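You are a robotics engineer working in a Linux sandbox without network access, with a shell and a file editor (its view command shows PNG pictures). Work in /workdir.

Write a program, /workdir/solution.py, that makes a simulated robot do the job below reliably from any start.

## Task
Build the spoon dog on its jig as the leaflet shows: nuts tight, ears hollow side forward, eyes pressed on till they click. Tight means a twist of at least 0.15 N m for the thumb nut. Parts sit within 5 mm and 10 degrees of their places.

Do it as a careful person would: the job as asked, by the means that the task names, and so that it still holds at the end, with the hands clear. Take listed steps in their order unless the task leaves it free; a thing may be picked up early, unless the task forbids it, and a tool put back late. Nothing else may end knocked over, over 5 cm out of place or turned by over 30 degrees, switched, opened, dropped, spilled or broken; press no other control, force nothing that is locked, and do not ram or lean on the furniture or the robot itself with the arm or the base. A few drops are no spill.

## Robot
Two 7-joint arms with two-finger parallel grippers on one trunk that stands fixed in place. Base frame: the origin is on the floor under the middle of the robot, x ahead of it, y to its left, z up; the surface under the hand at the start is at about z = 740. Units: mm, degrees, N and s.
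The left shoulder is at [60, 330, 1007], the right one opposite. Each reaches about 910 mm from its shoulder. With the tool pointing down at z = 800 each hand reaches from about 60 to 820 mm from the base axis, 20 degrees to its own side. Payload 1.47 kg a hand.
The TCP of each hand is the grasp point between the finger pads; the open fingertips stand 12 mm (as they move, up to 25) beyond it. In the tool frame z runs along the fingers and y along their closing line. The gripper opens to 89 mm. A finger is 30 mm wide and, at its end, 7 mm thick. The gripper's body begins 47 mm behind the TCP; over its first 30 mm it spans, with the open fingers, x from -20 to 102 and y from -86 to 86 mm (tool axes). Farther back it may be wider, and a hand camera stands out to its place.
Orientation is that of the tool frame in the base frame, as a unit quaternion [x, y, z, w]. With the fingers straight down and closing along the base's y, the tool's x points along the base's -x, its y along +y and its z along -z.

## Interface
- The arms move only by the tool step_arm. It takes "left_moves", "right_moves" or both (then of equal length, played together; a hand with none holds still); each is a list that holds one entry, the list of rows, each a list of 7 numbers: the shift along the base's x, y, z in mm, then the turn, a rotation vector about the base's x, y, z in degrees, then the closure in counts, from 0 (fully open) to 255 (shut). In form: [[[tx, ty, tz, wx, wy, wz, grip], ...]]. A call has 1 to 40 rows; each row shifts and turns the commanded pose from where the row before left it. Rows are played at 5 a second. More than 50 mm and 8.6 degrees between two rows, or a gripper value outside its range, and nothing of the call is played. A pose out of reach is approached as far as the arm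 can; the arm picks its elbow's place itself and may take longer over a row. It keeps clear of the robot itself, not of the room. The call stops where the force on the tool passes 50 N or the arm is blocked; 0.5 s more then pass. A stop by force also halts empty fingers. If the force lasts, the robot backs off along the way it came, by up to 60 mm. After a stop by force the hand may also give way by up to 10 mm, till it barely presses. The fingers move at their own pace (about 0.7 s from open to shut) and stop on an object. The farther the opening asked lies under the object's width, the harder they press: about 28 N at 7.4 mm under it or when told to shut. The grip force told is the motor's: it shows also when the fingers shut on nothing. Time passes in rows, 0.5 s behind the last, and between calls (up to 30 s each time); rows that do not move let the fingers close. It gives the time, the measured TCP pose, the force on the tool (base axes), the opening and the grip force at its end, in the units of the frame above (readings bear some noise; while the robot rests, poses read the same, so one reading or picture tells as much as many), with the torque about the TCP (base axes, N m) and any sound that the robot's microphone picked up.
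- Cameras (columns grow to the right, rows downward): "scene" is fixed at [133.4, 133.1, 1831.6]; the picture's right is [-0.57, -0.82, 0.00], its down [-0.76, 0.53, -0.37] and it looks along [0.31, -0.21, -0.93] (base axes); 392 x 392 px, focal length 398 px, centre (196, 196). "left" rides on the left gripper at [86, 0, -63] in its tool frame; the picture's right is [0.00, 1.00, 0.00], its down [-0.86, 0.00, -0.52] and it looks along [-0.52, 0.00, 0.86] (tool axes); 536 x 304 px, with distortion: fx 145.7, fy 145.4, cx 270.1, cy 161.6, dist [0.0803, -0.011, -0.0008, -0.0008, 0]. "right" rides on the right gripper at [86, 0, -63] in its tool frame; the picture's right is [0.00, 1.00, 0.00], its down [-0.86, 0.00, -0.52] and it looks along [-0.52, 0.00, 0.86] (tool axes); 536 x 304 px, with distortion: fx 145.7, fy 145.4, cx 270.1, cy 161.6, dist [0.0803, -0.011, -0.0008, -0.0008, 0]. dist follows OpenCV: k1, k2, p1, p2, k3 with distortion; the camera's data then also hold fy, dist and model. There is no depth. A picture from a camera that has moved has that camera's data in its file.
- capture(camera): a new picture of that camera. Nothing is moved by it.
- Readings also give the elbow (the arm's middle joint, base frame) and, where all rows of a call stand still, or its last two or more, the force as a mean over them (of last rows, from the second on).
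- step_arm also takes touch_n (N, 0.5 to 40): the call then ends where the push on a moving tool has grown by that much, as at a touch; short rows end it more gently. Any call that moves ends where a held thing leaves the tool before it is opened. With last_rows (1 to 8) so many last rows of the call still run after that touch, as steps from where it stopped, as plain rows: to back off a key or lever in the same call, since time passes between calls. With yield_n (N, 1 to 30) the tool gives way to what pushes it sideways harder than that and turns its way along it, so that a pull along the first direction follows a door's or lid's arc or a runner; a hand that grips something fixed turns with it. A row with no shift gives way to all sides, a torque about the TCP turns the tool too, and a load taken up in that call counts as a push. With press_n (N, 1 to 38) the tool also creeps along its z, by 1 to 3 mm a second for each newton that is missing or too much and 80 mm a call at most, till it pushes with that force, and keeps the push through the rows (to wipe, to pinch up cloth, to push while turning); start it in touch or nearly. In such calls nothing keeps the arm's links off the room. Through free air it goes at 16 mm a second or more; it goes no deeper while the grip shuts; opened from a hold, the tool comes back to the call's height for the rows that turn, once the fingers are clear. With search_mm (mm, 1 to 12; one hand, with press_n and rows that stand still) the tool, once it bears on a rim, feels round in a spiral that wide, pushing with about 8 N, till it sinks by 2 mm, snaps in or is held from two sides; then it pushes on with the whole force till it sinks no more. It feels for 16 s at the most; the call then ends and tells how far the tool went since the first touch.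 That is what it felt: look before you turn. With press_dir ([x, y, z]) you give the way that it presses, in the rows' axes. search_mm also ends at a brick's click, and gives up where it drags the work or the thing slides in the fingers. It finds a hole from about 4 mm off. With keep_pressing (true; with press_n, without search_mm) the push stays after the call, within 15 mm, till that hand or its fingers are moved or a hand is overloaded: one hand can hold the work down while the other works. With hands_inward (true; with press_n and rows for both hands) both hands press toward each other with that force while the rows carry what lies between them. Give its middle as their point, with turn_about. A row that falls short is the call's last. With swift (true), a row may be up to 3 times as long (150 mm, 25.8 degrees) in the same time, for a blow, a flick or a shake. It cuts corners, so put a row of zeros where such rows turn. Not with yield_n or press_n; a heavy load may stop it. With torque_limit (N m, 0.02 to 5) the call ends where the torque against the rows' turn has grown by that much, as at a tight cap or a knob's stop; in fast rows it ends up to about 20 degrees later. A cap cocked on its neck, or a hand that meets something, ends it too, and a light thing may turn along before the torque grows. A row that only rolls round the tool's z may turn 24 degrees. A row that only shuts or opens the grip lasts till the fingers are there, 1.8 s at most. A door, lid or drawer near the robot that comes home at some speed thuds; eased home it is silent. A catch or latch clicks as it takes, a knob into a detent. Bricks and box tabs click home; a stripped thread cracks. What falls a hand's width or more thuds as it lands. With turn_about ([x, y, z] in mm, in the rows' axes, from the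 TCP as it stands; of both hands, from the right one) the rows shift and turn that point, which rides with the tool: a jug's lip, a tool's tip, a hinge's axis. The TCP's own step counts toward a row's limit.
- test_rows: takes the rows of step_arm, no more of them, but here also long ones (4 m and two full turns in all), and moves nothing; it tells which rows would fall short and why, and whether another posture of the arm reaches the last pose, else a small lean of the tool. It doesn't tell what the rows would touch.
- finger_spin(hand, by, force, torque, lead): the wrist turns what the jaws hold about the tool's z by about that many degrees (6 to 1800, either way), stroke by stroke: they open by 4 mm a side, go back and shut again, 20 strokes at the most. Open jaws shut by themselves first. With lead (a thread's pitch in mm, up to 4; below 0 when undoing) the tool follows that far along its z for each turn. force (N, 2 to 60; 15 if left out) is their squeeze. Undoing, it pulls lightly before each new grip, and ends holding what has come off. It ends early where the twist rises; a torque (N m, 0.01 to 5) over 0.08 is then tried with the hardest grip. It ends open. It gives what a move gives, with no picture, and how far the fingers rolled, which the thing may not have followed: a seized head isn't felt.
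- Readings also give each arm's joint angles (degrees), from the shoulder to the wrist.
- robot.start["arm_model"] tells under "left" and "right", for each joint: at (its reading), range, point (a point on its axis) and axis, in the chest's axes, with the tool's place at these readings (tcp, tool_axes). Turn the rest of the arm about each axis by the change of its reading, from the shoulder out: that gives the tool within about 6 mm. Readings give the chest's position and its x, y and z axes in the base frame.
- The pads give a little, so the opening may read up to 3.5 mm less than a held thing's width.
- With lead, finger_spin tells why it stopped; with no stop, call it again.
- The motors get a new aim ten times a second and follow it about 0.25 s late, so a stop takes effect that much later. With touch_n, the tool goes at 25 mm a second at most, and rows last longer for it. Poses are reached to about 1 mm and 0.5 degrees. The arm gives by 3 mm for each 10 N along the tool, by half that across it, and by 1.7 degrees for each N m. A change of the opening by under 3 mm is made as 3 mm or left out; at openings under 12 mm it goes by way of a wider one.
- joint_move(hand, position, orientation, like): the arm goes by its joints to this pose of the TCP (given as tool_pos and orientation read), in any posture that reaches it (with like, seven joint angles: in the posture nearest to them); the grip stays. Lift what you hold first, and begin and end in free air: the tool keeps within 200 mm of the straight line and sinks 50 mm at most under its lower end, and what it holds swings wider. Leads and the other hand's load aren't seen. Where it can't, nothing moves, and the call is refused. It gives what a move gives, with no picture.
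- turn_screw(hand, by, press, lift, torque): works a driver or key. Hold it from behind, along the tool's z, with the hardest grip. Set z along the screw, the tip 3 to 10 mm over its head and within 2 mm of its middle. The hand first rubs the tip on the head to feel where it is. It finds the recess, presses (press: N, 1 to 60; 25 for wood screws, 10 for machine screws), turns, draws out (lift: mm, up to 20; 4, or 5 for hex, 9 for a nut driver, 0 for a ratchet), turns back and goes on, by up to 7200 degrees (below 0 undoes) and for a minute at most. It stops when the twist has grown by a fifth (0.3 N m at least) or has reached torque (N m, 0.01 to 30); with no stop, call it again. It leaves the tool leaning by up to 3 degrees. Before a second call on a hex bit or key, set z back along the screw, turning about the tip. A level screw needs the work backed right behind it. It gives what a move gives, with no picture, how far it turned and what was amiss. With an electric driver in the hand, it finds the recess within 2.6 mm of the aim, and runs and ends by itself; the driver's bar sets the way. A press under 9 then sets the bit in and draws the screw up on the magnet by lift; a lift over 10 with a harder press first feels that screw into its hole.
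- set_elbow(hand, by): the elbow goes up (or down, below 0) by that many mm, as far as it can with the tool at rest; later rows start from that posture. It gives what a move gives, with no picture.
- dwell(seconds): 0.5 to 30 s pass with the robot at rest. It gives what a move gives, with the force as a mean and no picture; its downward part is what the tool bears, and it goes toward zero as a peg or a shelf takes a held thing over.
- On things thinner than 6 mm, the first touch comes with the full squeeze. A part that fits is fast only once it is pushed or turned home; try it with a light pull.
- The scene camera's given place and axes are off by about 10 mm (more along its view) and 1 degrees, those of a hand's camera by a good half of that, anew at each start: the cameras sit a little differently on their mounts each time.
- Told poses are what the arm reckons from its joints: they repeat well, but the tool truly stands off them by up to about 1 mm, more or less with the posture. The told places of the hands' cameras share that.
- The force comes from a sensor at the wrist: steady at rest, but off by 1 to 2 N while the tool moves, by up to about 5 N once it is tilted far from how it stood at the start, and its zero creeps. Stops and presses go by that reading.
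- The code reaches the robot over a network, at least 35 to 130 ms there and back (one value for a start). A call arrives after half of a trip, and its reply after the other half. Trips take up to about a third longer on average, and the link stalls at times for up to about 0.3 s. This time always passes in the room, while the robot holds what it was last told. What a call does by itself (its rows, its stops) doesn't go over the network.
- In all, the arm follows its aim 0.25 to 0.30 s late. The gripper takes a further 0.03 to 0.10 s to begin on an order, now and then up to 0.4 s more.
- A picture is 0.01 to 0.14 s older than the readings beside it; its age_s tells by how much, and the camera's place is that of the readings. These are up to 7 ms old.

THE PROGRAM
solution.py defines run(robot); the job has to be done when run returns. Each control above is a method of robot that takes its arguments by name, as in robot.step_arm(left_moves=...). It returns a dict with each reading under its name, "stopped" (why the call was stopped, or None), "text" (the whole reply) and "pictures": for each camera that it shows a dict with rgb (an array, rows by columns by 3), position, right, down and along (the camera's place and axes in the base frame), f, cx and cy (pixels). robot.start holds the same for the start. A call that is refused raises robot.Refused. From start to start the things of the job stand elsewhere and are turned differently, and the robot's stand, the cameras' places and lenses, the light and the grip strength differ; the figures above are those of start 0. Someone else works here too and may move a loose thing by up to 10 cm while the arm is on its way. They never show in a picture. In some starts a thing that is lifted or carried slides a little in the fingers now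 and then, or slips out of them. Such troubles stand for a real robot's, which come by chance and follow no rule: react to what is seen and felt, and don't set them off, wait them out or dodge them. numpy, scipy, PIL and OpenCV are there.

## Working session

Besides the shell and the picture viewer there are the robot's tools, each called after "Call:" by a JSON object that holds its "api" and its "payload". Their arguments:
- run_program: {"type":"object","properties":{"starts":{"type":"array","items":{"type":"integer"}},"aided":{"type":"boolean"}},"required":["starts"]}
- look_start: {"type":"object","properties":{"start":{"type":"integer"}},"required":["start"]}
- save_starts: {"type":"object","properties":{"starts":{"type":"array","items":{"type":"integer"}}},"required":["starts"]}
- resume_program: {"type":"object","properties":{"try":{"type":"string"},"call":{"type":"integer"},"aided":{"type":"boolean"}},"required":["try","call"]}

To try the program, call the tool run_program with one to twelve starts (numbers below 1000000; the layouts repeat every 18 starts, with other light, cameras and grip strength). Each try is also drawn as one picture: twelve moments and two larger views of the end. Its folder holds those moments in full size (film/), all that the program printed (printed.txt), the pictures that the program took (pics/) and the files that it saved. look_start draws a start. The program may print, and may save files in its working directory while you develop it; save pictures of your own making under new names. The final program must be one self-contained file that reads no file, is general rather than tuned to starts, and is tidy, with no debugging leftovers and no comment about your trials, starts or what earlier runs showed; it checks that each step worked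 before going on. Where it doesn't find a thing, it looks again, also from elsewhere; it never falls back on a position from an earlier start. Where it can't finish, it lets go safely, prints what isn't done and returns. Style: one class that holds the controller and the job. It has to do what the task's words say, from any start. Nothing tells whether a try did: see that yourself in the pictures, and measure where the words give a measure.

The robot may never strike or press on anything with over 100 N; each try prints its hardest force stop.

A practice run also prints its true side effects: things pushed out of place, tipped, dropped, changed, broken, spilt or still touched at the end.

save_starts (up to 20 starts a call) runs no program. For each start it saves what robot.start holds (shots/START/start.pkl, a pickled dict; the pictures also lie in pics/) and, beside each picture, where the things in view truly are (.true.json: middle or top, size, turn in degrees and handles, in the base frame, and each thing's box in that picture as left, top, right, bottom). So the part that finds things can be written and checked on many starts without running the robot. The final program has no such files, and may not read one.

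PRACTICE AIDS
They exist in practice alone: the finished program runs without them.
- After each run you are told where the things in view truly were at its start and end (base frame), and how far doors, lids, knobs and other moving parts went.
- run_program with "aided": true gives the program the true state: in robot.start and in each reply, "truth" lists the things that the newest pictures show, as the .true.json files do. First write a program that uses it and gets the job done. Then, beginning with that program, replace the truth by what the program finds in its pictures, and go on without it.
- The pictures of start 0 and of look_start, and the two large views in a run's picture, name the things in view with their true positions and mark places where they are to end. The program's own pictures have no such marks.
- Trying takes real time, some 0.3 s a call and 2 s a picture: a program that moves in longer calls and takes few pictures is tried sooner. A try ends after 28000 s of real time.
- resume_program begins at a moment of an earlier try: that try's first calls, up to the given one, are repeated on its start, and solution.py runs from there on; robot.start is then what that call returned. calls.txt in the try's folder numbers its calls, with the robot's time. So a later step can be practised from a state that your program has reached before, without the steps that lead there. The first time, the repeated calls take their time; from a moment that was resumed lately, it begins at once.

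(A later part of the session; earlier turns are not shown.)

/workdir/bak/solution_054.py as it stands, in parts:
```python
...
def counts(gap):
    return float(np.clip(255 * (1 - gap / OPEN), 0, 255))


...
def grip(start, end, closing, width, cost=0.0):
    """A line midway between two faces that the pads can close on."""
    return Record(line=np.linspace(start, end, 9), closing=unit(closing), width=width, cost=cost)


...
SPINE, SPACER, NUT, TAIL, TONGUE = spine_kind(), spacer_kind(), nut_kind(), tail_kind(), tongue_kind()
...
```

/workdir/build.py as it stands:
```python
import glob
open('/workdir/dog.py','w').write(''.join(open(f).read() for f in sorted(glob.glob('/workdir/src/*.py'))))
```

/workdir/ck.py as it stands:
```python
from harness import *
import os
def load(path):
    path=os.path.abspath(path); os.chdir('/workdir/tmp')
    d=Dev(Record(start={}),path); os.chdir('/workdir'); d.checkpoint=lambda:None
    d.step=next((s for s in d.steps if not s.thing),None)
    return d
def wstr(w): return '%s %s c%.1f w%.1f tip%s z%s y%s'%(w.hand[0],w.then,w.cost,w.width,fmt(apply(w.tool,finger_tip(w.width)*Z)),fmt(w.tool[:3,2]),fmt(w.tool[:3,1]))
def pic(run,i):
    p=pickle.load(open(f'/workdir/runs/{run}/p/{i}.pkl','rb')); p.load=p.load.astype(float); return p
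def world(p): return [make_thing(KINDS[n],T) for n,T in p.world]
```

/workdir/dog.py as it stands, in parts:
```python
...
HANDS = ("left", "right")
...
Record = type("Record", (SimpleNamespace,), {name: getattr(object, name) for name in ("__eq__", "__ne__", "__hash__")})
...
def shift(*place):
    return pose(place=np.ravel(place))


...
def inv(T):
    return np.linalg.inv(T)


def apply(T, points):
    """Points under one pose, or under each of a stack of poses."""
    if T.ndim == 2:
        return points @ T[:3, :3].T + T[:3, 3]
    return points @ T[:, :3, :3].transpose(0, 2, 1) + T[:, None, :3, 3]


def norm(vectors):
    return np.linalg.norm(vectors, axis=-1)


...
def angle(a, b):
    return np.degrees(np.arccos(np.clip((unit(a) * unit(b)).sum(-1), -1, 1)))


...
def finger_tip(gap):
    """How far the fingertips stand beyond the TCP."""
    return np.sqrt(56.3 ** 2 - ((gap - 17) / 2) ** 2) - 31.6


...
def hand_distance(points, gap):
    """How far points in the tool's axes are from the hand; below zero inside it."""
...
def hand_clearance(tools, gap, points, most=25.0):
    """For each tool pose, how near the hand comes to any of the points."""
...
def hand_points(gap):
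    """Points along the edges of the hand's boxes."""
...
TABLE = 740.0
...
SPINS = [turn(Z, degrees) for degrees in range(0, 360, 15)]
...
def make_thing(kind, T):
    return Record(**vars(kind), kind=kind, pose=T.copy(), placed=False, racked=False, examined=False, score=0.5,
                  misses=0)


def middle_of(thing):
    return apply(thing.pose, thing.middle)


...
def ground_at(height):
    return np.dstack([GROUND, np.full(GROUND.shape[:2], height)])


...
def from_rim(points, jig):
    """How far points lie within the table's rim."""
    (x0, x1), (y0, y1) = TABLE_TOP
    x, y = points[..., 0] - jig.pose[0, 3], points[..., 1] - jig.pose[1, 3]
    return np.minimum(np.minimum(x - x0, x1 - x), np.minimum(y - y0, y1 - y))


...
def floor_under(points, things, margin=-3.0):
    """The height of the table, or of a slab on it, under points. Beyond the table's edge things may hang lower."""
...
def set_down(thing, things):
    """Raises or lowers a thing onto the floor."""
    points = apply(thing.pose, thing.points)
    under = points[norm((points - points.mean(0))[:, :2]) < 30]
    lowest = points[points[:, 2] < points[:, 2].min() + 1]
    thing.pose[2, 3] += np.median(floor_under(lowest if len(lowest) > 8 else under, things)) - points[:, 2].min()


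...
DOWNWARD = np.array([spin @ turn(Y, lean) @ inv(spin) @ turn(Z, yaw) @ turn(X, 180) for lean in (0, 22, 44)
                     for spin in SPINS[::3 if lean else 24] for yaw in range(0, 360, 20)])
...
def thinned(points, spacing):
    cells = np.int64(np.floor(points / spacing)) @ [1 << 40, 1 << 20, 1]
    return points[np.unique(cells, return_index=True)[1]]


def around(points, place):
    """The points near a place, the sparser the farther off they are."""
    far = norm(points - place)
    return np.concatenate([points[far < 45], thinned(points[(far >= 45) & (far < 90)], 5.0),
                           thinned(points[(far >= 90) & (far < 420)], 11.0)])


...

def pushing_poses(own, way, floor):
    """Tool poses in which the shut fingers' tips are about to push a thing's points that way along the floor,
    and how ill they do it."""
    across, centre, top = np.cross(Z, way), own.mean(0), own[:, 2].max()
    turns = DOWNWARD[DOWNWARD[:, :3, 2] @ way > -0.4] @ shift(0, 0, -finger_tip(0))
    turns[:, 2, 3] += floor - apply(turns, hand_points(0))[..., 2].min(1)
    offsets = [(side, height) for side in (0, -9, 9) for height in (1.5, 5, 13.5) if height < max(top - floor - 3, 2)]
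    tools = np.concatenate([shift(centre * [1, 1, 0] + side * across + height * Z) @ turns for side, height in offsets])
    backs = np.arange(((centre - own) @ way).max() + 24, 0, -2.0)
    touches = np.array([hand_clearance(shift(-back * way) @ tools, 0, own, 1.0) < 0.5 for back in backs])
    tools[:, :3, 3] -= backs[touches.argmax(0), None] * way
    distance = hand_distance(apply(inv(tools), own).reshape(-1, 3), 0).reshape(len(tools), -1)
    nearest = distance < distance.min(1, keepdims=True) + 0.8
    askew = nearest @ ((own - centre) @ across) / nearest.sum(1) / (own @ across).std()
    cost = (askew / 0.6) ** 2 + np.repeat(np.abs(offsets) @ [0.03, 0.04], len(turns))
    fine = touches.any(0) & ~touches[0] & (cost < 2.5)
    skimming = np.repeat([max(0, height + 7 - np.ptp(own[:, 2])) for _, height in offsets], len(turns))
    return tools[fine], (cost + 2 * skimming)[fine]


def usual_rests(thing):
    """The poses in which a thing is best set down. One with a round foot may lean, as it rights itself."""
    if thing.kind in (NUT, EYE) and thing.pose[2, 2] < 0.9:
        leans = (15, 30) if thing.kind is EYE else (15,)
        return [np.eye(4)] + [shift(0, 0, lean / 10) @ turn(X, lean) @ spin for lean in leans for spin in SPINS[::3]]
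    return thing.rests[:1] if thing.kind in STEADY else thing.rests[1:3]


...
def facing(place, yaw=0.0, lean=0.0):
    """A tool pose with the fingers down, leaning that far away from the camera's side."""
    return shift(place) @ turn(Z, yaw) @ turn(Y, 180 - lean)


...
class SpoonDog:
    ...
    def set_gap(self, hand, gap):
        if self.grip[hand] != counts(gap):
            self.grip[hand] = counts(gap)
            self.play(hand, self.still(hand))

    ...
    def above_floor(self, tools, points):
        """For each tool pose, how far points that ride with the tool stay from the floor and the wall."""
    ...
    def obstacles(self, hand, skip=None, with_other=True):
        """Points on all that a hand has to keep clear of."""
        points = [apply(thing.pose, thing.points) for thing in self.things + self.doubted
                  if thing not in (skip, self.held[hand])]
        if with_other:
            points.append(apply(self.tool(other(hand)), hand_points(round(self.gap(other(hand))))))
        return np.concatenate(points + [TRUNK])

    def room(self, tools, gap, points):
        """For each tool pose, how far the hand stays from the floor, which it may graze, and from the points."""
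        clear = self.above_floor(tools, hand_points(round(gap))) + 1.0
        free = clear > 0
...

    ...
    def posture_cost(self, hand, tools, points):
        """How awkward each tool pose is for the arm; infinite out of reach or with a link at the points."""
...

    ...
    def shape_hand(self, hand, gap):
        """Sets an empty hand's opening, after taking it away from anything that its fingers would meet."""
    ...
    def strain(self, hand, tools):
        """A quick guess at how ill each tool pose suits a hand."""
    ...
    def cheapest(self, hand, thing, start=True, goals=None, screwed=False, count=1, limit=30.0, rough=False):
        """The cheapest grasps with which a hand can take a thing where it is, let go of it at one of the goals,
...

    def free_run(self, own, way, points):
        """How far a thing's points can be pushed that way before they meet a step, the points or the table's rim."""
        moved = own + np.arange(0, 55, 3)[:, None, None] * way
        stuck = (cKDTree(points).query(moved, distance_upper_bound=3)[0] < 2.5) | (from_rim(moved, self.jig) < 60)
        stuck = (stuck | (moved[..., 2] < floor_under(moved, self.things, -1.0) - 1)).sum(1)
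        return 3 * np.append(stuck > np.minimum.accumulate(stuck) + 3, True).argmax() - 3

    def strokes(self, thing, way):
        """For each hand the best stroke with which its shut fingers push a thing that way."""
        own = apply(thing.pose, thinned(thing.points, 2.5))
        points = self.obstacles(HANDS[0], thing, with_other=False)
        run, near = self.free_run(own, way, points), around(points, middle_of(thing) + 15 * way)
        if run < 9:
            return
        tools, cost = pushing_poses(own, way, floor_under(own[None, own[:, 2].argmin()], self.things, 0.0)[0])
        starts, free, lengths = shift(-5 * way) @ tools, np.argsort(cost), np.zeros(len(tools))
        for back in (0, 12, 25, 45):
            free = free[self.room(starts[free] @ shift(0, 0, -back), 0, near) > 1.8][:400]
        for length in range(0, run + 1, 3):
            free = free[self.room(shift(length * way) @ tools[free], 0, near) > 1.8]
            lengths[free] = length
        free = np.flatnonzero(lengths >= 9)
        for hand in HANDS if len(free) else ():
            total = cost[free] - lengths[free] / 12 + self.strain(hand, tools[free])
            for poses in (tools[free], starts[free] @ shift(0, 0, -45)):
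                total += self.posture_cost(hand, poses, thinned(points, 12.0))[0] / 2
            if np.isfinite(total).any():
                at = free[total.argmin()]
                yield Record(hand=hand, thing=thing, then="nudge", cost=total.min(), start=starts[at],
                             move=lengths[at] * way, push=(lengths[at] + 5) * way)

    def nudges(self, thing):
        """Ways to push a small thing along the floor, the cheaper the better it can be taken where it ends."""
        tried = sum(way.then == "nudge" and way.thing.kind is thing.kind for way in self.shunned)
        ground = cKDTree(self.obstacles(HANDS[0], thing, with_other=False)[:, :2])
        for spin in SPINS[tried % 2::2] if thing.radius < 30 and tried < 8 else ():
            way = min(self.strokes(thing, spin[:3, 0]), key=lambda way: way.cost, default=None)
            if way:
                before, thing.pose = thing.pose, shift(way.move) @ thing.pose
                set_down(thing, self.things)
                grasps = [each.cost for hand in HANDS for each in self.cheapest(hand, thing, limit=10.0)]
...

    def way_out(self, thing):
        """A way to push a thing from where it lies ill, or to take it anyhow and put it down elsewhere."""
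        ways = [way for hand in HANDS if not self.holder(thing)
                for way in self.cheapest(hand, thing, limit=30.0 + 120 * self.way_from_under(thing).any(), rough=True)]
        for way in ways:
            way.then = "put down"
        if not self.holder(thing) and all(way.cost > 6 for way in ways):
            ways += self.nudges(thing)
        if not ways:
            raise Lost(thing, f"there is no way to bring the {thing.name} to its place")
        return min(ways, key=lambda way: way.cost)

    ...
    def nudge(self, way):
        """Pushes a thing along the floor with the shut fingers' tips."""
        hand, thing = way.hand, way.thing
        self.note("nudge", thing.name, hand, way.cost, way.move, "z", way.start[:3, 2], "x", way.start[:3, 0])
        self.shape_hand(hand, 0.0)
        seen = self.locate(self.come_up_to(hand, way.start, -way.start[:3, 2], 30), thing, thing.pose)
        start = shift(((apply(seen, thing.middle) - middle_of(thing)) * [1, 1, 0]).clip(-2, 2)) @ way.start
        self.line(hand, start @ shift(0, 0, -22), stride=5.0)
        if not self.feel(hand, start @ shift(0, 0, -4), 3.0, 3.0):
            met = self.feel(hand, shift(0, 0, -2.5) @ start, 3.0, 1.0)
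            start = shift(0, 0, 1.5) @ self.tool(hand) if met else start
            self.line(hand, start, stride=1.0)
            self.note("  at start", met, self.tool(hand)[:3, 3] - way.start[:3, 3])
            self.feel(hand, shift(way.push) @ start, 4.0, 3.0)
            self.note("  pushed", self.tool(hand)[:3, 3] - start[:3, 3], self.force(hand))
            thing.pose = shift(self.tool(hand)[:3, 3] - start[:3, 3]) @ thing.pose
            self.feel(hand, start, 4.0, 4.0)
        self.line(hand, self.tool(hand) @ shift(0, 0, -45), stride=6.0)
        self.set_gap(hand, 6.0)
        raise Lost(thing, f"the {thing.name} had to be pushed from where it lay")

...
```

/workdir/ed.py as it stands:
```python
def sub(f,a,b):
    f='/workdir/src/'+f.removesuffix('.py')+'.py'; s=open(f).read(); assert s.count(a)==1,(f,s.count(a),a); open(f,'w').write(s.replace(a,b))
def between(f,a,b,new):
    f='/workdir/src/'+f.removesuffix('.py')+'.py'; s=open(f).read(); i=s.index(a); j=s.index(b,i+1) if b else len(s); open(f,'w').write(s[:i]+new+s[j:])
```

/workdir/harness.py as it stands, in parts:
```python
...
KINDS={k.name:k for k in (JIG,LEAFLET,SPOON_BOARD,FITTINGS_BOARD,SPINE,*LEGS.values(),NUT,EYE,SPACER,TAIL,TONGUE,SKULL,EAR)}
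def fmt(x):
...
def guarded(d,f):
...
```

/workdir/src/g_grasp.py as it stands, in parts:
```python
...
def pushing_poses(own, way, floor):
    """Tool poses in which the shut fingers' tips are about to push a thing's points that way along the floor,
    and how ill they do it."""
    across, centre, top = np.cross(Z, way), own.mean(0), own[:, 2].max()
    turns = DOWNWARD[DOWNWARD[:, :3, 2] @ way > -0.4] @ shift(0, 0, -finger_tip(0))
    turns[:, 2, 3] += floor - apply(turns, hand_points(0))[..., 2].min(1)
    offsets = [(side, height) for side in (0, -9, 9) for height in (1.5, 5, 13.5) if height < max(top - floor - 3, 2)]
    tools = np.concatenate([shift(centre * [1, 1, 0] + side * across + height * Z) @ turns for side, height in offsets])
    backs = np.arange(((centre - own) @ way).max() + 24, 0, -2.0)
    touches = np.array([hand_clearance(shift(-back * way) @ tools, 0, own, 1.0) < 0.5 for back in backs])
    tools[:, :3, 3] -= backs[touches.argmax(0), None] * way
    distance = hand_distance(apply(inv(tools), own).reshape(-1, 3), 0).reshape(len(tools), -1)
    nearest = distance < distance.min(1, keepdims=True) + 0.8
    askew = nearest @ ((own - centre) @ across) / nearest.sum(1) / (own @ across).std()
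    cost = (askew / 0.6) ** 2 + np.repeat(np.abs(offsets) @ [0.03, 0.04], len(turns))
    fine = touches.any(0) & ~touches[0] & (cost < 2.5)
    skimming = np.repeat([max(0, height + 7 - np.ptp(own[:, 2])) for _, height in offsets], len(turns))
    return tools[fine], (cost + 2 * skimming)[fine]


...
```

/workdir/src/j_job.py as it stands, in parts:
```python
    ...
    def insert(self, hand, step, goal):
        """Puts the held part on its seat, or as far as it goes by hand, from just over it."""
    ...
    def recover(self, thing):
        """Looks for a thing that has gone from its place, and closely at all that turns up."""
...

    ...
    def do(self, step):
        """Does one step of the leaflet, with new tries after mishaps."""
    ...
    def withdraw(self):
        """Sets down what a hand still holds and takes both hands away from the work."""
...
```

```bash
cd /workdir; export OPENBLAS_NUM_THREADS=1 OMP_NUM_THREADS=1; cat > tmp/e29.py <<'E'
from ed import *
between('g_grasp','def pushing_poses(','def usual_rests(','''def pushing_poses(own, way, floor, gap):
    """Tool poses in which the fingers' tips are about to push a thing's points that way along the floor, and how
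    ill they do it. Fingers that stand apart push with both their edges, which keeps the thing from sliding off."""
    across, centre, top = np.cross(Z, way), own.mean(0), own[:, 2].max()
    turns = DOWNWARD[(DOWNWARD[:, :3, 2] @ way > -0.4) & (np.abs(DOWNWARD[:, :3, 1] @ across) >= 0.95 * (gap > 0))]
    turns = turns @ shift(0, 0, -finger_tip(gap))
    turns[:, 2, 3] += floor - apply(turns, hand_points(gap))[..., 2].min(1)
    offsets = [(side, height) for side in ((0,) if gap else (0, -9, 9)) for height in (1.5, 5, 13.5)
               if height < max(top - floor - 3, 2)]
    tools = np.concatenate([shift(centre * [1, 1, 0] + side * across + height * Z) @ turns for side, height in offsets])
    backs = np.arange(((centre - own) @ way).max() + 24, 0, -2.0)
    touches = np.array([hand_clearance(shift(-back * way) @ tools, gap, own, 1.0) < 0.5 for back in backs])
    tools[:, :3, 3] -= backs[touches.argmax(0), None] * way
    distance = hand_distance(apply(inv(tools), own).reshape(-1, 3), gap).reshape(len(tools), -1)
    nearest = distance < distance.min(1, keepdims=True) + 0.8
    askew = nearest @ ((own - centre) @ across) / nearest.sum(1) / (own @ across).std()
    cost = (askew / (1.2 if gap else 0.6)) ** 2 + np.repeat(np.abs(offsets) @ [0.03, 0.04], len(turns))
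    fine = touches.any(0) & ~touches[0] & (cost < 2.5)
    skimming = np.repeat([max(0, height + 7 - np.ptp(own[:, 2])) for _, height in offsets], len(turns))
    narrow = (gap == 0) * (tools[:, :3, 1] @ across) ** 2
    return tools[fine], (cost + 2 * skimming + 2 * narrow)[fine]


''')
between('i_plan','    def free_run(','    def way_out(','''    def free_run(self, own, way, points):
        """How far a thing's points can be pushed that way before they meet a step, the points or the table's rim."""
        moved = own + np.arange(0, 73, 3)[:, None, None] * way
        stuck = (cKDTree(points).query(moved, distance_upper_bound=3)[0] < 2.5) | (from_rim(moved, self.jig) < 60)
        stuck = (stuck | (moved[..., 2] < floor_under(moved, self.things, -1.0) - 1)).sum(1)
        return 3 * np.append(stuck > np.minimum.accumulate(stuck) + 3, True).argmax() - 3

    def strokes(self, thing, way):
        """The best strokes with which each hand's fingers, shut or apart, push a thing that way."""
        own = apply(thing.pose, thinned(thing.points, 2.5))
        points = self.obstacles(HANDS[0], thing, with_other=False)
        run, near = self.free_run(own, way, points), around(points, middle_of(thing) + 20 * way)
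        floor = floor_under(own[None, own[:, 2].argmin()], self.things, 0.0)[0]
        for gap in (0, round(np.ptp(own @ np.cross(Z, way)) / 2)) if run >= 9 else ():
            tools, cost = pushing_poses(own, way, floor, gap)
            starts, free, lengths = shift(-5 * way) @ tools, np.argsort(cost), np.zeros(len(tools))
            for back in (0, 12, 25, 45):
                free = free[self.room(starts[free] @ shift(0, 0, -back), gap, near) > 1.8][:400]
            for length in range(0, run + 1, 3):
                free = free[self.room(shift(length * way) @ tools[free], gap, near) > 1.8]
                lengths[free] = length
            free = np.flatnonzero(lengths >= 9)
            for hand in HANDS if len(free) else ():
                total = cost[free] - lengths[free] / 16 + self.strain(hand, tools[free])
                for poses in (tools[free], starts[free] @ shift(0, 0, -45)):
                    total += self.posture_cost(hand, poses, thinned(points, 12.0))[0] / 2
                if np.isfinite(total).any():
                    at = free[total.argmin()]
                    yield Record(hand=hand, thing=thing, found_at=thing.pose, then="nudge", cost=total.min(), gap=gap,
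                                 start=starts[at], move=lengths[at] * way, push=(lengths[at] + 5) * way)

    def roomy_spots(self, thing):
        """The spots on the floor round a thing at which a hand has room to spare."""
        spots = ground_at(TABLE)[::5, ::5]
        spots = spots[(norm(spots - middle_of(thing)) < 160) & (from_rim(spots, self.jig) > 60)]
        spots[:, 2] = floor_under(spots, self.things)
        points = thinned(self.obstacles(HANDS[0], thing, with_other=False), 6.0)
        tall, roomy = points[points[:, 2] > floor_under(points, self.things) + 2], np.zeros(len(spots), bool)
        for yaw in range(0, 360, 30):
            tools = np.array([facing(spot + (finger_tip(30) + 2) * Z, yaw) for spot in spots])
            roomy |= (self.above_floor(tools, hand_points(30)) > 0) & (hand_clearance(tools, 30, tall, 8.0) > 6)
        return spots[roomy]

    def nudges(self, thing):
        """Ways to push a small thing along the floor, the cheaper the better it can be taken where it ends, or the
        nearer to free ground that is. A push that has left it where it was is shunned."""
        tried = [way for way in self.shunned if way.then == "nudge" and way.thing.kind is thing.kind]
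        if thing.radius >= 30 or len(tried) >= 8:
            return
        in_vain = [way.move for way in tried if norm((way.found_at - thing.pose)[:3, 3]) < 8]
        roomy, before = self.roomy_spots(thing), thing.pose

        def shut_in():
            return norm(roomy[roomy[:, 2] < middle_of(thing)[2]] - middle_of(thing)).min(initial=160)

        for spin in SPINS:
            way = min(self.strokes(thing, spin[:3, 0]), key=lambda way: way.cost, default=None)
            if way:
                way.cost += 4 + 0.5 * len(tried) + 6 * sum(angle(move, way.move) < 25 for move in in_vain)
                way.cost -= shut_in() / 10
                thing.pose = shift(way.move) @ before
                set_down(thing, self.things)
                grasps = [each.cost for hand in HANDS for each in self.cheapest(hand, thing, limit=10.0)]
                way.cost += shut_in() / 10 + 0.6 * min(grasps, default=15.0)
                thing.pose = before
                yield way

''')
sub('j_job','''        """Pushes a thing along the floor with the shut fingers' tips."""''','''        """Pushes a thing along the floor with the fingers' tips."""''')
sub('j_job','''way.start[:3, 0])
        self.shape_hand(hand, 0.0)''','''way.start[:3, 0], "gap", way.gap)
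        self.shape_hand(hand, way.gap)''')
sub('j_job','''        self.set_gap(hand, 6.0)
        raise Lost''','''        self.set_gap(hand, way.gap or 6.0)
        raise Lost''')
E
./py tmp/e29.py; python3 final.py; cat > tmp/n3.py <<'E'
from ck import *
import sys,json,time
d=load('runs/055_start151/c0.pkl'); d.note=lambda *a:None
for kind,xy in eval(sys.argv[1]):
    sp=make_thing(KINDS[kind],shift(xy[0],xy[1],TABLE+30)); d.things.append(sp); set_down(sp,d.things)
    print(kind,xy,'plain',[round(w.cost,1) for h in HANDS for w in d.cheapest(h,sp)],'rough',[round(w.cost,1) for h in HANDS for w in d.cheapest(h,sp,rough=True)]); t=time.time()
    for w in sorted(d.nudges(sp),key=lambda w:w.cost)[:4]: print('   ',w.hand,round(w.cost,1),fmt(w.move),'gap',w.gap,'z',fmt(w.start[:3,2]),'x',fmt(w.start[:3,0]))
    print('    time',round(time.time()-t)); d.things.remove(sp)
E
./py tmp/n3.py "[('spacer',(577,141)),('spacer',(607,138)),('spacer',(623,157)),('spacer',(594,200)),('spacer',(612,260)),('nut',(597,150)),('nut',(620,200)),('eye',(591,170)),('eye',(626,230))]"
```

```text
3064 lines
spacer (577, 141) plain [] rough []
    left 12.6 [6.4 -6.4 0.0] gap 0 z [-0.4 0.0 -0.9] x [-0.2 -1.0 0.1]
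    left 17.0 [10.4 -6.0 0.0] gap 0 z [-0.4 0.0 -0.9] x [-0.5 -0.9 0.2]
    left 17.8 [-7.8 29.0 0.0] gap 0 z [-0.3 -0.3 -0.9] x [-0.2 1.0 -0.2]
    time 7
spacer (607, 138) plain [] rough []
    left 3.8 [-0.0 -60.0 0.0] gap 0 z [0.0 -0.4 -0.9] x [-0.2 0.9 -0.4]
    left 20.5 [-2.3 8.7 0.0] gap 0 z [-0.0 0.4 -0.9] x [-0.2 -0.9 -0.4]
    left 21.1 [4.5 7.8 0.0] gap 0 z [-0.0 0.4 -0.9] x [-0.2 -0.9 -0.4]
    left 21.3 [8.5 31.9 0.0] gap 0 z [0.0 -0.4 -0.9] x [-0.2 0.9 -0.4]
    time 11
spacer (623, 157) plain [] rough []
    left 18.0 [-0.0 -12.0 0.0] gap 0 z [0.3 0.3 -0.9] x [0.5 -0.9 -0.1]
    time 6
spacer (594, 200) plain [] rough []
    left 20.2 [-0.0 -9.0 0.0] gap 0 z [-0.0 -0.4 -0.9] x [-0.5 -0.8 0.3]
    left 21.0 [0.0 12.0 0.0] gap 0 z [-0.0 0.4 -0.9] x [-0.2 -0.9 -0.4]
    time 5
spacer (612, 260) plain [] rough []
    left 3.6 [0.0 72.0 0.0] gap 0 z [-0.0 -0.4 -0.9] x [0.2 -0.9 0.4]
    left 13.9 [-11.6 43.5 0.0] gap 0 z [-0.0 -0.4 -0.9] x [0.2 -0.9 0.4]
    left 18.1 [3.1 11.6 0.0] gap 0 z [-0.0 0.0 -1.0] x [-0.5 -0.9 0.0]
    left 18.6 [4.5 7.8 0.0] gap 0 z [-0.0 0.4 -0.9] x [0.2 -0.9 -0.4]
    time 11
nut (597, 150) plain [np.float64(2.5)] rough [np.float64(2.5)]
    left 0.7 [-0.0 -48.0 0.0] gap 0 z [-0.0 -0.0 -1.0] x [0.5 -0.9 0.0]
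    left 3.4 [10.1 -37.7 0.0] gap 0 z [-0.0 0.0 -1.0] x [-0.2 -1.0 0.0]
    left 5.9 [4.5 -7.8 0.0] gap 0 z [-0.3 -0.3 -0.9] x [-0.9 -0.3 0.3]
    left 8.7 [12.7 -12.7 0.0] gap 12 z [-0.3 0.3 -0.9] x [-0.5 0.8 0.4]
    time 36
nut (620, 200) plain [] rough [np.float64(11.6)]
    left -1.4 [-0.0 -57.0 0.0] gap 0 z [0.3 0.3 -0.9] x [-0.1 -0.9 -0.3]
    left 5.3 [6.2 -23.2 0.0] gap 0 z [-0.0 -0.0 -1.0] x [0.2 -1.0 0.0]
    left 6.5 [-10.1 -37.7 0.0] gap 0 z [0.3 0.3 -0.9] x [-0.1 -0.9 -0.3]
    left 6.9 [-4.5 7.8 0.0] gap 0 z [0.3 0.3 -0.9] x [0.7 0.6 0.4]
    time 56
eye (591, 170) plain [] rough []
    left 12.2 [-0.0 -15.0 0.0] gap 0 z [-0.3 0.3 -0.9] x [-1.0 -0.0 0.3]
    left 16.5 [0.0 30.0 0.0] gap 0 z [-0.3 0.3 -0.9] x [-1.0 -0.0 0.3]
    time 7
eye (626, 230) plain [] rough []
    time 10
```

```bash
cd /workdir; export OPENBLAS_NUM_THREADS=1 OMP_NUM_THREADS=1; cp bak/src_ctx15a/g_grasp.py bak/src_ctx15a/j_job.py src/; cat > tmp/e30.py <<'E'
from ed import *
sub('g_grasp','''    return tools[fine], (cost + 2 * skimming)[fine]''','''    edgewise = (tools[:, :3, 1] @ across) ** 2
    return tools[fine], (cost + 2 * skimming + edgewise)[fine]''')
between('i_plan','    def strokes(','    def roomy_spots(','''    def strokes(self, thing, way):
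        """For each hand the best stroke with which its shut fingers push a thing that way."""
        own = apply(thing.pose, thinned(thing.points, 2.5))
        points = self.obstacles(HANDS[0], thing, with_other=False)
        run, near = self.free_run(own, way, points), around(points, middle_of(thing) + 20 * way)
        if run < 9:
            return
        tools, cost = pushing_poses(own, way, floor_under(own[None, own[:, 2].argmin()], self.things, 0.0)[0])
        starts, free, lengths = shift(-5 * way) @ tools, np.argsort(cost), np.zeros(len(tools))
        for back in (0, 12, 25, 45):
            free = free[self.room(starts[free] @ shift(0, 0, -back), 0, near) > 1.8][:400]
        for length in range(0, run + 1, 3):
            free = free[self.room(shift(length * way) @ tools[free], 0, near) > 1.8]
            lengths[free] = length
        free = np.flatnonzero(lengths >= 9)
        for hand in HANDS if len(free) else ():
            total = cost[free] - lengths[free] / 16 + self.strain(hand, tools[free])
            for poses in (tools[free], starts[free] @ shift(0, 0, -45)):
                total += self.posture_cost(hand, poses, thinned(points, 12.0))[0] / 2
            if np.isfinite(total).any():
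                at = free[total.argmin()]
                yield Record(hand=hand, thing=thing, found_at=thing.pose, then="nudge", cost=total.min(),
                             start=starts[at], move=lengths[at] * way, push=(lengths[at] + 5) * way)

''')
E
./py tmp/e30.py; python3 final.py; sed -i "s/'gap',w.gap,//" tmp/n3.py; cat tmp/multi.sh; sed -n 660,675p runs/055_start151/calls.txt; sed -n 588,600p runs/055_start151/calls.txt
cat > solution.py <<'E'
import sys
sys.path.insert(0,'/workdir')
def run(robot):
    from harness import Dev,guarded,HANDS,counts
    d=Dev(robot,'/workdir/runs/055_start151/c0.pkl')
    for h in HANDS: d.grip[h]=counts(d.gap(h))
    d.things=[t for t in d.things if t.name!='eye']
    def go(d):
        step=next(s for s in d.steps if not s.thing)
        from dog import make_thing,shift,SPACER
        d.recover(make_thing(SPACER,shift(590,140,745)))
        d.do(step); d.withdraw()
    guarded(d,go)
E
```

```text
3062 lines
#!/bin/bash
# multi.sh "[('RUN/cN',steps,dropheld),...]" : stub that picks the checkpoint by the clock
cat > /workdir/solution.py <<EOT
import sys,pickle
sys.path.insert(0,'/workdir'); sys.path.insert(0,'/workdir/tmp')
CASES=$1
def run(robot):
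    from harness import Dev,guarded
    import x6
    ck,n,drop=min(CASES,key=lambda c:abs(pickle.load(open('/workdir/runs/'+c[0]+'.pkl','rb'))['readings']['clock']-robot.start['clock']))
    d=Dev(robot,'/workdir/runs/'+ck+'.pkl')
    for h,t in d.held.items():
        if t and drop: d.things.remove(t); d.held[h]=None
    guarded(d,lambda d:x6.go(d,n))
EOT
660 1120.0 s step_arm
661 1120.1 s capture
662 1120.3 s capture
663 1121.6 s step_arm
664 1123.7 s step_arm
665 1126.0 s step_arm
666 1127.3 s step_arm
667 1129.4 s step_arm
668 1131.2 s step_arm
669 1133.7 s step_arm
670 1134.8 s step_arm
671 1135.0 s test_rows
672 1135.2 s test_rows
673 1137.6 s step_arm
674 1137.7 s capture
675 1138.0 s test_rows
588 935.5 s test_rows
589 942.1 s step_arm
590 942.3 s capture
591 957.6 s test_rows
592 962.1 s step_arm
593 963.3 s set_elbow
594 964.9 s step_arm
595 967.0 s step_arm
596 967.1 s test_rows
597 975.2 s step_arm
598 976.3 s set_elbow
599 977.6 s step_arm
600 977.8 s capture
```

```bash
cd /workdir; ls; cat solution.py | head -40; cat rs; cat lg
```

```text
__pycache__
bak
build.py
cj
ck.py
cl
dev.py
dog.py
ed.py
final.py
harness.py
kin.py
lg
lib.py
mock.py
pics
py
rs
runs
shots
solution.py
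src
start0
stat.py
tmp
import sys
sys.path.insert(0,'/workdir')
def run(robot):
    from harness import Dev,guarded,HANDS,counts
    d=Dev(robot,'/workdir/runs/055_start151/c0.pkl')
    for h in HANDS: d.grip[h]=counts(d.gap(h))
    d.things=[t for t in d.things if t.name!='eye']
    def go(d):
        step=next(s for s in d.steps if not s.thing)
        from dog import make_thing,shift,SPACER
        d.recover(make_thing(SPACER,shift(590,140,745)))
        d.do(step); d.withdraw()
    guarded(d,go)
#!/bin/bash
# rs RUN CALL : build and point solution.py at that checkpoint (no args: from the start)
cd /workdir; python3 build.py; cp tmp/sol_dev.py solution.py
if [ -z "$1" ]; then sed -i "s|^RESUME=.*|RESUME=None|" solution.py; else ls runs/$1/c$2.pkl && sed -i "s|^RESUME=.*|RESUME='/workdir/runs/$1/c$2.pkl'|" solution.py; fi
#!/bin/bash
# lg run from_call [n]
grep "^\[" runs/$1/log.txt | awk -v a=${2:-0} '{n=substr($1,2)+0; if(n>=a)print}' | sed 's/ t[0-9]* c[0-9]*//' | cut -c1-${W:-170} | grep -v "${X:-over \|--- mount\|====}" | head -${3:-60}
```

```bash
cd /workdir; export OPENBLAS_NUM_THREADS=1 OMP_NUM_THREADS=1; ls runs/055_start151 | head; python3 build.py; ls -la dog.py solution.py; cat harness.py; sed -n '668,676p' runs/055_start151/calls.txt | cut -c1-200; cp -r src bak/src_ctx15b_untested
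```

```text
c0.pkl
calls.txt
film
film.png
pics
printed.txt
solution.py
-rw-r--r-- 1 agent agent 170398 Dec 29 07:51 dog.py
-rw-r--r-- 1 agent agent    482 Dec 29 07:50 solution.py
import sys,pickle,time,traceback,os
sys.path.insert(0,'/workdir')
from dog import *
np.set_printoptions(precision=1,suppress=True,linewidth=200)
KINDS={k.name:k for k in (JIG,LEAFLET,SPOON_BOARD,FITTINGS_BOARD,SPINE,*LEGS.values(),NUT,EYE,SPACER,TAIL,TONGUE,SKULL,EAR)}
def fmt(x):
    if isinstance(x,(float,np.floating)): return '%.2f'%x
    if isinstance(x,np.ndarray): return '['+' '.join('%.1f'%v if abs(v)<100 else '%.0f'%v for v in x.ravel())+']'
    if isinstance(x,(list,tuple)): return '('+' '.join(fmt(v) for v in x)+')'
    return str(x)
class Dev(SpoonDog):
    def __init__(s,robot,resume=None):
        s.log=open('log.txt','w',buffering=1); s.pics=[]; s.tag=''; s.n=0; s.np=0; s.start=robot.start; s.resumed=bool(resume); s.last=False
        if resume:
            c=pickle.load(open(resume,'rb')); now=dict(robot.start); robot.start={**c['start'],**c['readings'],**now}; s.start=robot.start
        import dog
        keep=dog.told_mount
        if resume or 'pictures' not in robot.start: robot.start={**robot.start,'pictures':dict(left=None,right=None)}; dog.told_mount=lambda *a:MOUNT
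        super().__init__(robot); dog.told_mount=keep
        if resume:
            s.told_mounts=c.get('told_mounts',s.told_mounts)
            s.n=c['n']; s.mounts.update(c['mounts']); s.grip=c['grip']; s.unexplored=0.0; s.readings={**c['readings'],**now}
            for name,extra in c['things']:
                t=make_thing(KINDS[name],np.eye(4)); vars(t).update(extra); s.things.append(t)
            s.jig=s.things[0]
            for h,i in c['held'].items(): s.held[h]=None if i is None else s.things[i]
            for st,i in zip(s.steps,c['done']): st.thing=None if i is None else s.things[i]; st.fast=i is not None
    def checkpoint(s):
        ix=lambda t:s.things.index(t) if t in s.things else None
        pickle.dump(dict(n=s.n,start={k:v for k,v in s.start.items() if k in('arm_model','chest position')},mounts=s.mounts,told_mounts=s.told_mounts,grip=s.grip,
          readings={k:v for k,v in s.readings.items() if k not in('pictures',)},
          things=[(t.name,{k:v for k,v in vars(t).items() if k not in vars(t.kind) and k!='kind'}) for t in s.things],
          held={h:ix(t) for h,t in s.held.items()},done=[ix(st.thing) for st in s.steps]),open(f'c{s.n}.pkl','wb'))
    def note(s,*w):
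        if w[0]=="route" and w[2]<=24 and w[3]!="none": return
        if w[0]=="absent?" and not (w[4]>1 and w[5]>12 and w[2]<0.36) or w[0]=="  first fit" and w[1]>0.5: return
        print('[%d t%.0f c%.0f p%d]'%(s.n,s.readings['clock'],time.process_time(),s.np),*[fmt(x) for x in w],file=s.log)
    def call(s,control,**a):
        s.n+=1
        r=super().call(control,**a)
        s.truth=r.get('truth')
        if r.get('stopped') and 'touch_n' not in a: s.note('stopped',control,r['stopped'])
        if 'left_tool_pos' in r or 'right_tool_pos' in r:
            with open('calls.log','a') as f: print(s.n,control,{k:v for k,v in a.items() if not k.endswith('_moves')},repr(r.get('text'))[:1500],file=f)
        return r
    def picture(s,hand):
        p=super().picture(hand); q=Record(**vars(p)); q.n=s.n; q.truth=s.truth; q.tag=s.tag; q.world=[(t.name,t.pose.copy()) for t in s.things]; q.load=q.load.astype(np.float16)
        q.held={h:(t.name,t.in_hand.copy()) for h,t in s.held.items() if t}
        os.makedirs('p',exist_ok=True); pickle.dump(q,open(f'p/{s.np}.pkl','wb')); s.np+=1; return p
    def do(s,step):
        if s.resumed and step.thing and step.fast and not s.last: return
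        s.checkpoint(); s.note('=====',step.name); s.tag=step.name
        return super().do(step)
    def prepare(s):
        if not s.resumed: super().prepare()
    def last_look(s):
        s.last=True; s.checkpoint(); s.note('===== last look'); super().last_look()
    def measure_hold(s,hand,*a):
        r=super().measure_hold(hand,*a); s.versus(s.held[hand]); return r
    def look_closely(s,thing):
        super().look_closely(thing); s.versus(thing)
    def versus(s,t):
        tr=[x for x in (s.truth or []) if t.name.split()[-1] in x['name'] and 'board' not in x['name']] if isinstance(s.truth,list) else []
        if tr:
            x=min(tr,key=lambda x:norm(middle_of(t)-x['centre'])); s.note('   truth',middle_of(t)-x['centre'],'tilt',angle(t.pose[:3,2],Z),x.get('tilt'))
    def plan(s,things,step):
        s.checkpoint()
        return super().plan(things,step)
    def mount(s,step,way):
        s.checkpoint(); s.note('--- mount')
        return super().mount(step,way)
def guarded(d,f):
    try: f(d)
    except Exception: print(traceback.format_exc()[-160:]); d.note(traceback.format_exc())
    import resource; d.note('END',resource.getrusage(resource.RUSAGE_SELF).ru_maxrss//1024,'MB')
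def _logged(name):
    def f(s,*a,**k):
        try: return getattr(SpoonDog,name)(s,*a,**k)
        except Blocked as t: s.note('blocked',name,t); raise
    setattr(Dev,name,f)
for _n in ('look_at','travel'): _logged(_n)
668 1131.2 s step_arm
669 1133.7 s step_arm
670 1134.8 s step_arm
671 1135.0 s test_rows
672 1135.2 s test_rows
673 1137.6 s step_arm
674 1137.7 s capture
675 1138.0 s test_rows
676 1141.4 s step_arm
```

```bash
cd /workdir; diff -ru bak/src_ctx15a src
```

```text
diff -ru bak/src_ctx15a/g_grasp.py src/g_grasp.py
--- bak/src_ctx15a/g_grasp.py	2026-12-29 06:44:38.286017659 +0000
+++ src/g_grasp.py	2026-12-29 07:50:51.614281993 +0000
@@ -126,7 +126,8 @@
     cost = (askew / 0.6) ** 2 + np.repeat(np.abs(offsets) @ [0.03, 0.04], len(turns))
     fine = touches.any(0) & ~touches[0] & (cost < 2.5)
     skimming = np.repeat([max(0, height + 7 - np.ptp(own[:, 2])) for _, height in offsets], len(turns))
-    return tools[fine], (cost + 2 * skimming)[fine]
+    edgewise = (tools[:, :3, 1] @ across) ** 2
+    return tools[fine], (cost + 2 * skimming + edgewise)[fine]
 
 
 def usual_rests(thing):
diff -ru bak/src_ctx15a/i_plan.py src/i_plan.py
--- bak/src_ctx15a/i_plan.py	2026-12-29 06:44:38.286035029 +0000
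+++ src/i_plan.py	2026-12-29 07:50:51.615262543 +0000
@@ -247,7 +247,7 @@
 
     def free_run(self, own, way, points):
         """How far a thing's points can be pushed that way before they meet a step, the points or the table's rim."""
-        moved = own + np.arange(0, 55, 3)[:, None, None] * way
+        moved = own + np.arange(0, 73, 3)[:, None, None] * way
         stuck = (cKDTree(points).query(moved, distance_upper_bound=3)[0] < 2.5) | (from_rim(moved, self.jig) < 60)
         stuck = (stuck | (moved[..., 2] < floor_under(moved, self.things, -1.0) - 1)).sum(1)
         return 3 * np.append(stuck > np.minimum.accumulate(stuck) + 3, True).argmax() - 3
@@ -256,7 +256,7 @@
         """For each hand the best stroke with which its shut fingers push a thing that way."""
         own = apply(thing.pose, thinned(thing.points, 2.5))
         points = self.obstacles(HANDS[0], thing, with_other=False)
-        run, near = self.free_run(own, way, points), around(points, middle_of(thing) + 15 * way)
+        run, near = self.free_run(own, way, points), around(points, middle_of(thing) + 20 * way)
         if run < 9:
             return
         tools, cost = pushing_poses(own, way, floor_under(own[None, own[:, 2].argmin()], self.things, 0.0)[0])
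@@ -268,26 +268,47 @@
             lengths[free] = length
         free = np.flatnonzero(lengths >= 9)
         for hand in HANDS if len(free) else ():
-            total = cost[free] - lengths[free] / 12 + self.strain(hand, tools[free])
+            total = cost[free] - lengths[free] / 16 + self.strain(hand, tools[free])
             for poses in (tools[free], starts[free] @ shift(0, 0, -45)):
                 total += self.posture_cost(hand, poses, thinned(points, 12.0))[0] / 2
             if np.isfinite(total).any():
                 at = free[total.argmin()]
-                yield Record(hand=hand, thing=thing, then="nudge", cost=total.min(), start=starts[at],
-                             move=lengths[at] * way, push=(lengths[at] + 5) * way)
+                yield Record(hand=hand, thing=thing, found_at=thing.pose, then="nudge", cost=total.min(),
+                             start=starts[at], move=lengths[at] * way, push=(lengths[at] + 5) * way)
+
+    def roomy_spots(self, thing):
+        """The spots on the floor round a thing at which a hand has room to spare."""
+        spots = ground_at(TABLE)[::5, ::5]
+        spots = spots[(norm(spots - middle_of(thing)) < 160) & (from_rim(spots, self.jig) > 60)]
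+        spots[:, 2] = floor_under(spots, self.things)
+        points = thinned(self.obstacles(HANDS[0], thing, with_other=False), 6.0)
+        tall, roomy = points[points[:, 2] > floor_under(points, self.things) + 2], np.zeros(len(spots), bool)
+        for yaw in range(0, 360, 30):
+            tools = np.array([facing(spot + (finger_tip(30) + 2) * Z, yaw) for spot in spots])
+            roomy |= (self.above_floor(tools, hand_points(30)) > 0) & (hand_clearance(tools, 30, tall, 8.0) > 6)
+        return spots[roomy]
 
     def nudges(self, thing):
-        """Ways to push a small thing along the floor, the cheaper the better it can be taken where it ends."""
-        tried = sum(way.then == "nudge" and way.thing.kind is thing.kind for way in self.shunned)
-        ground = cKDTree(self.obstacles(HANDS[0], thing, with_other=False)[:, :2])
-        for spin in SPINS[tried % 2::2] if thing.radius < 30 and tried < 8 else ():
+        """Ways to push a small thing along the floor, the cheaper the better it can be taken where it ends, or the
+        nearer to free ground that is. A push that has left it where it was is shunned."""
+        tried = [way for way in self.shunned if way.then == "nudge" and way.thing.kind is thing.kind]
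+        if thing.radius >= 30 or len(tried) >= 8:
+            return
+        in_vain = [way.move for way in tried if norm((way.found_at - thing.pose)[:3, 3]) < 8]
+        roomy, before = self.roomy_spots(thing), thing.pose
+
+        def shut_in():
+            return norm(roomy[roomy[:, 2] < middle_of(thing)[2]] - middle_of(thing)).min(initial=160)
+
+        for spin in SPINS:
             way = min(self.strokes(thing, spin[:3, 0]), key=lambda way: way.cost, default=None)
             if way:
-                before, thing.pose = thing.pose, shift(way.move) @ thing.pose
+                way.cost += 4 + 0.5 * len(tried) + 6 * sum(angle(move, way.move) < 25 for move in in_vain)
+                way.cost -= shut_in() / 10
+                thing.pose = shift(way.move) @ before
                 set_down(thing, self.things)
                 grasps = [each.cost for hand in HANDS for each in self.cheapest(hand, thing, limit=10.0)]
-                way.cost += 5 + 0.5 * tried + 0.6 * min(grasps, default=15.0)
-                way.cost -= min(ground.query(middle_of(thing)[:2])[0], 50) / 20
+                way.cost += shut_in() / 10 + 0.6 * min(grasps, default=15.0)
                 thing.pose = before
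                 yield way
 
```

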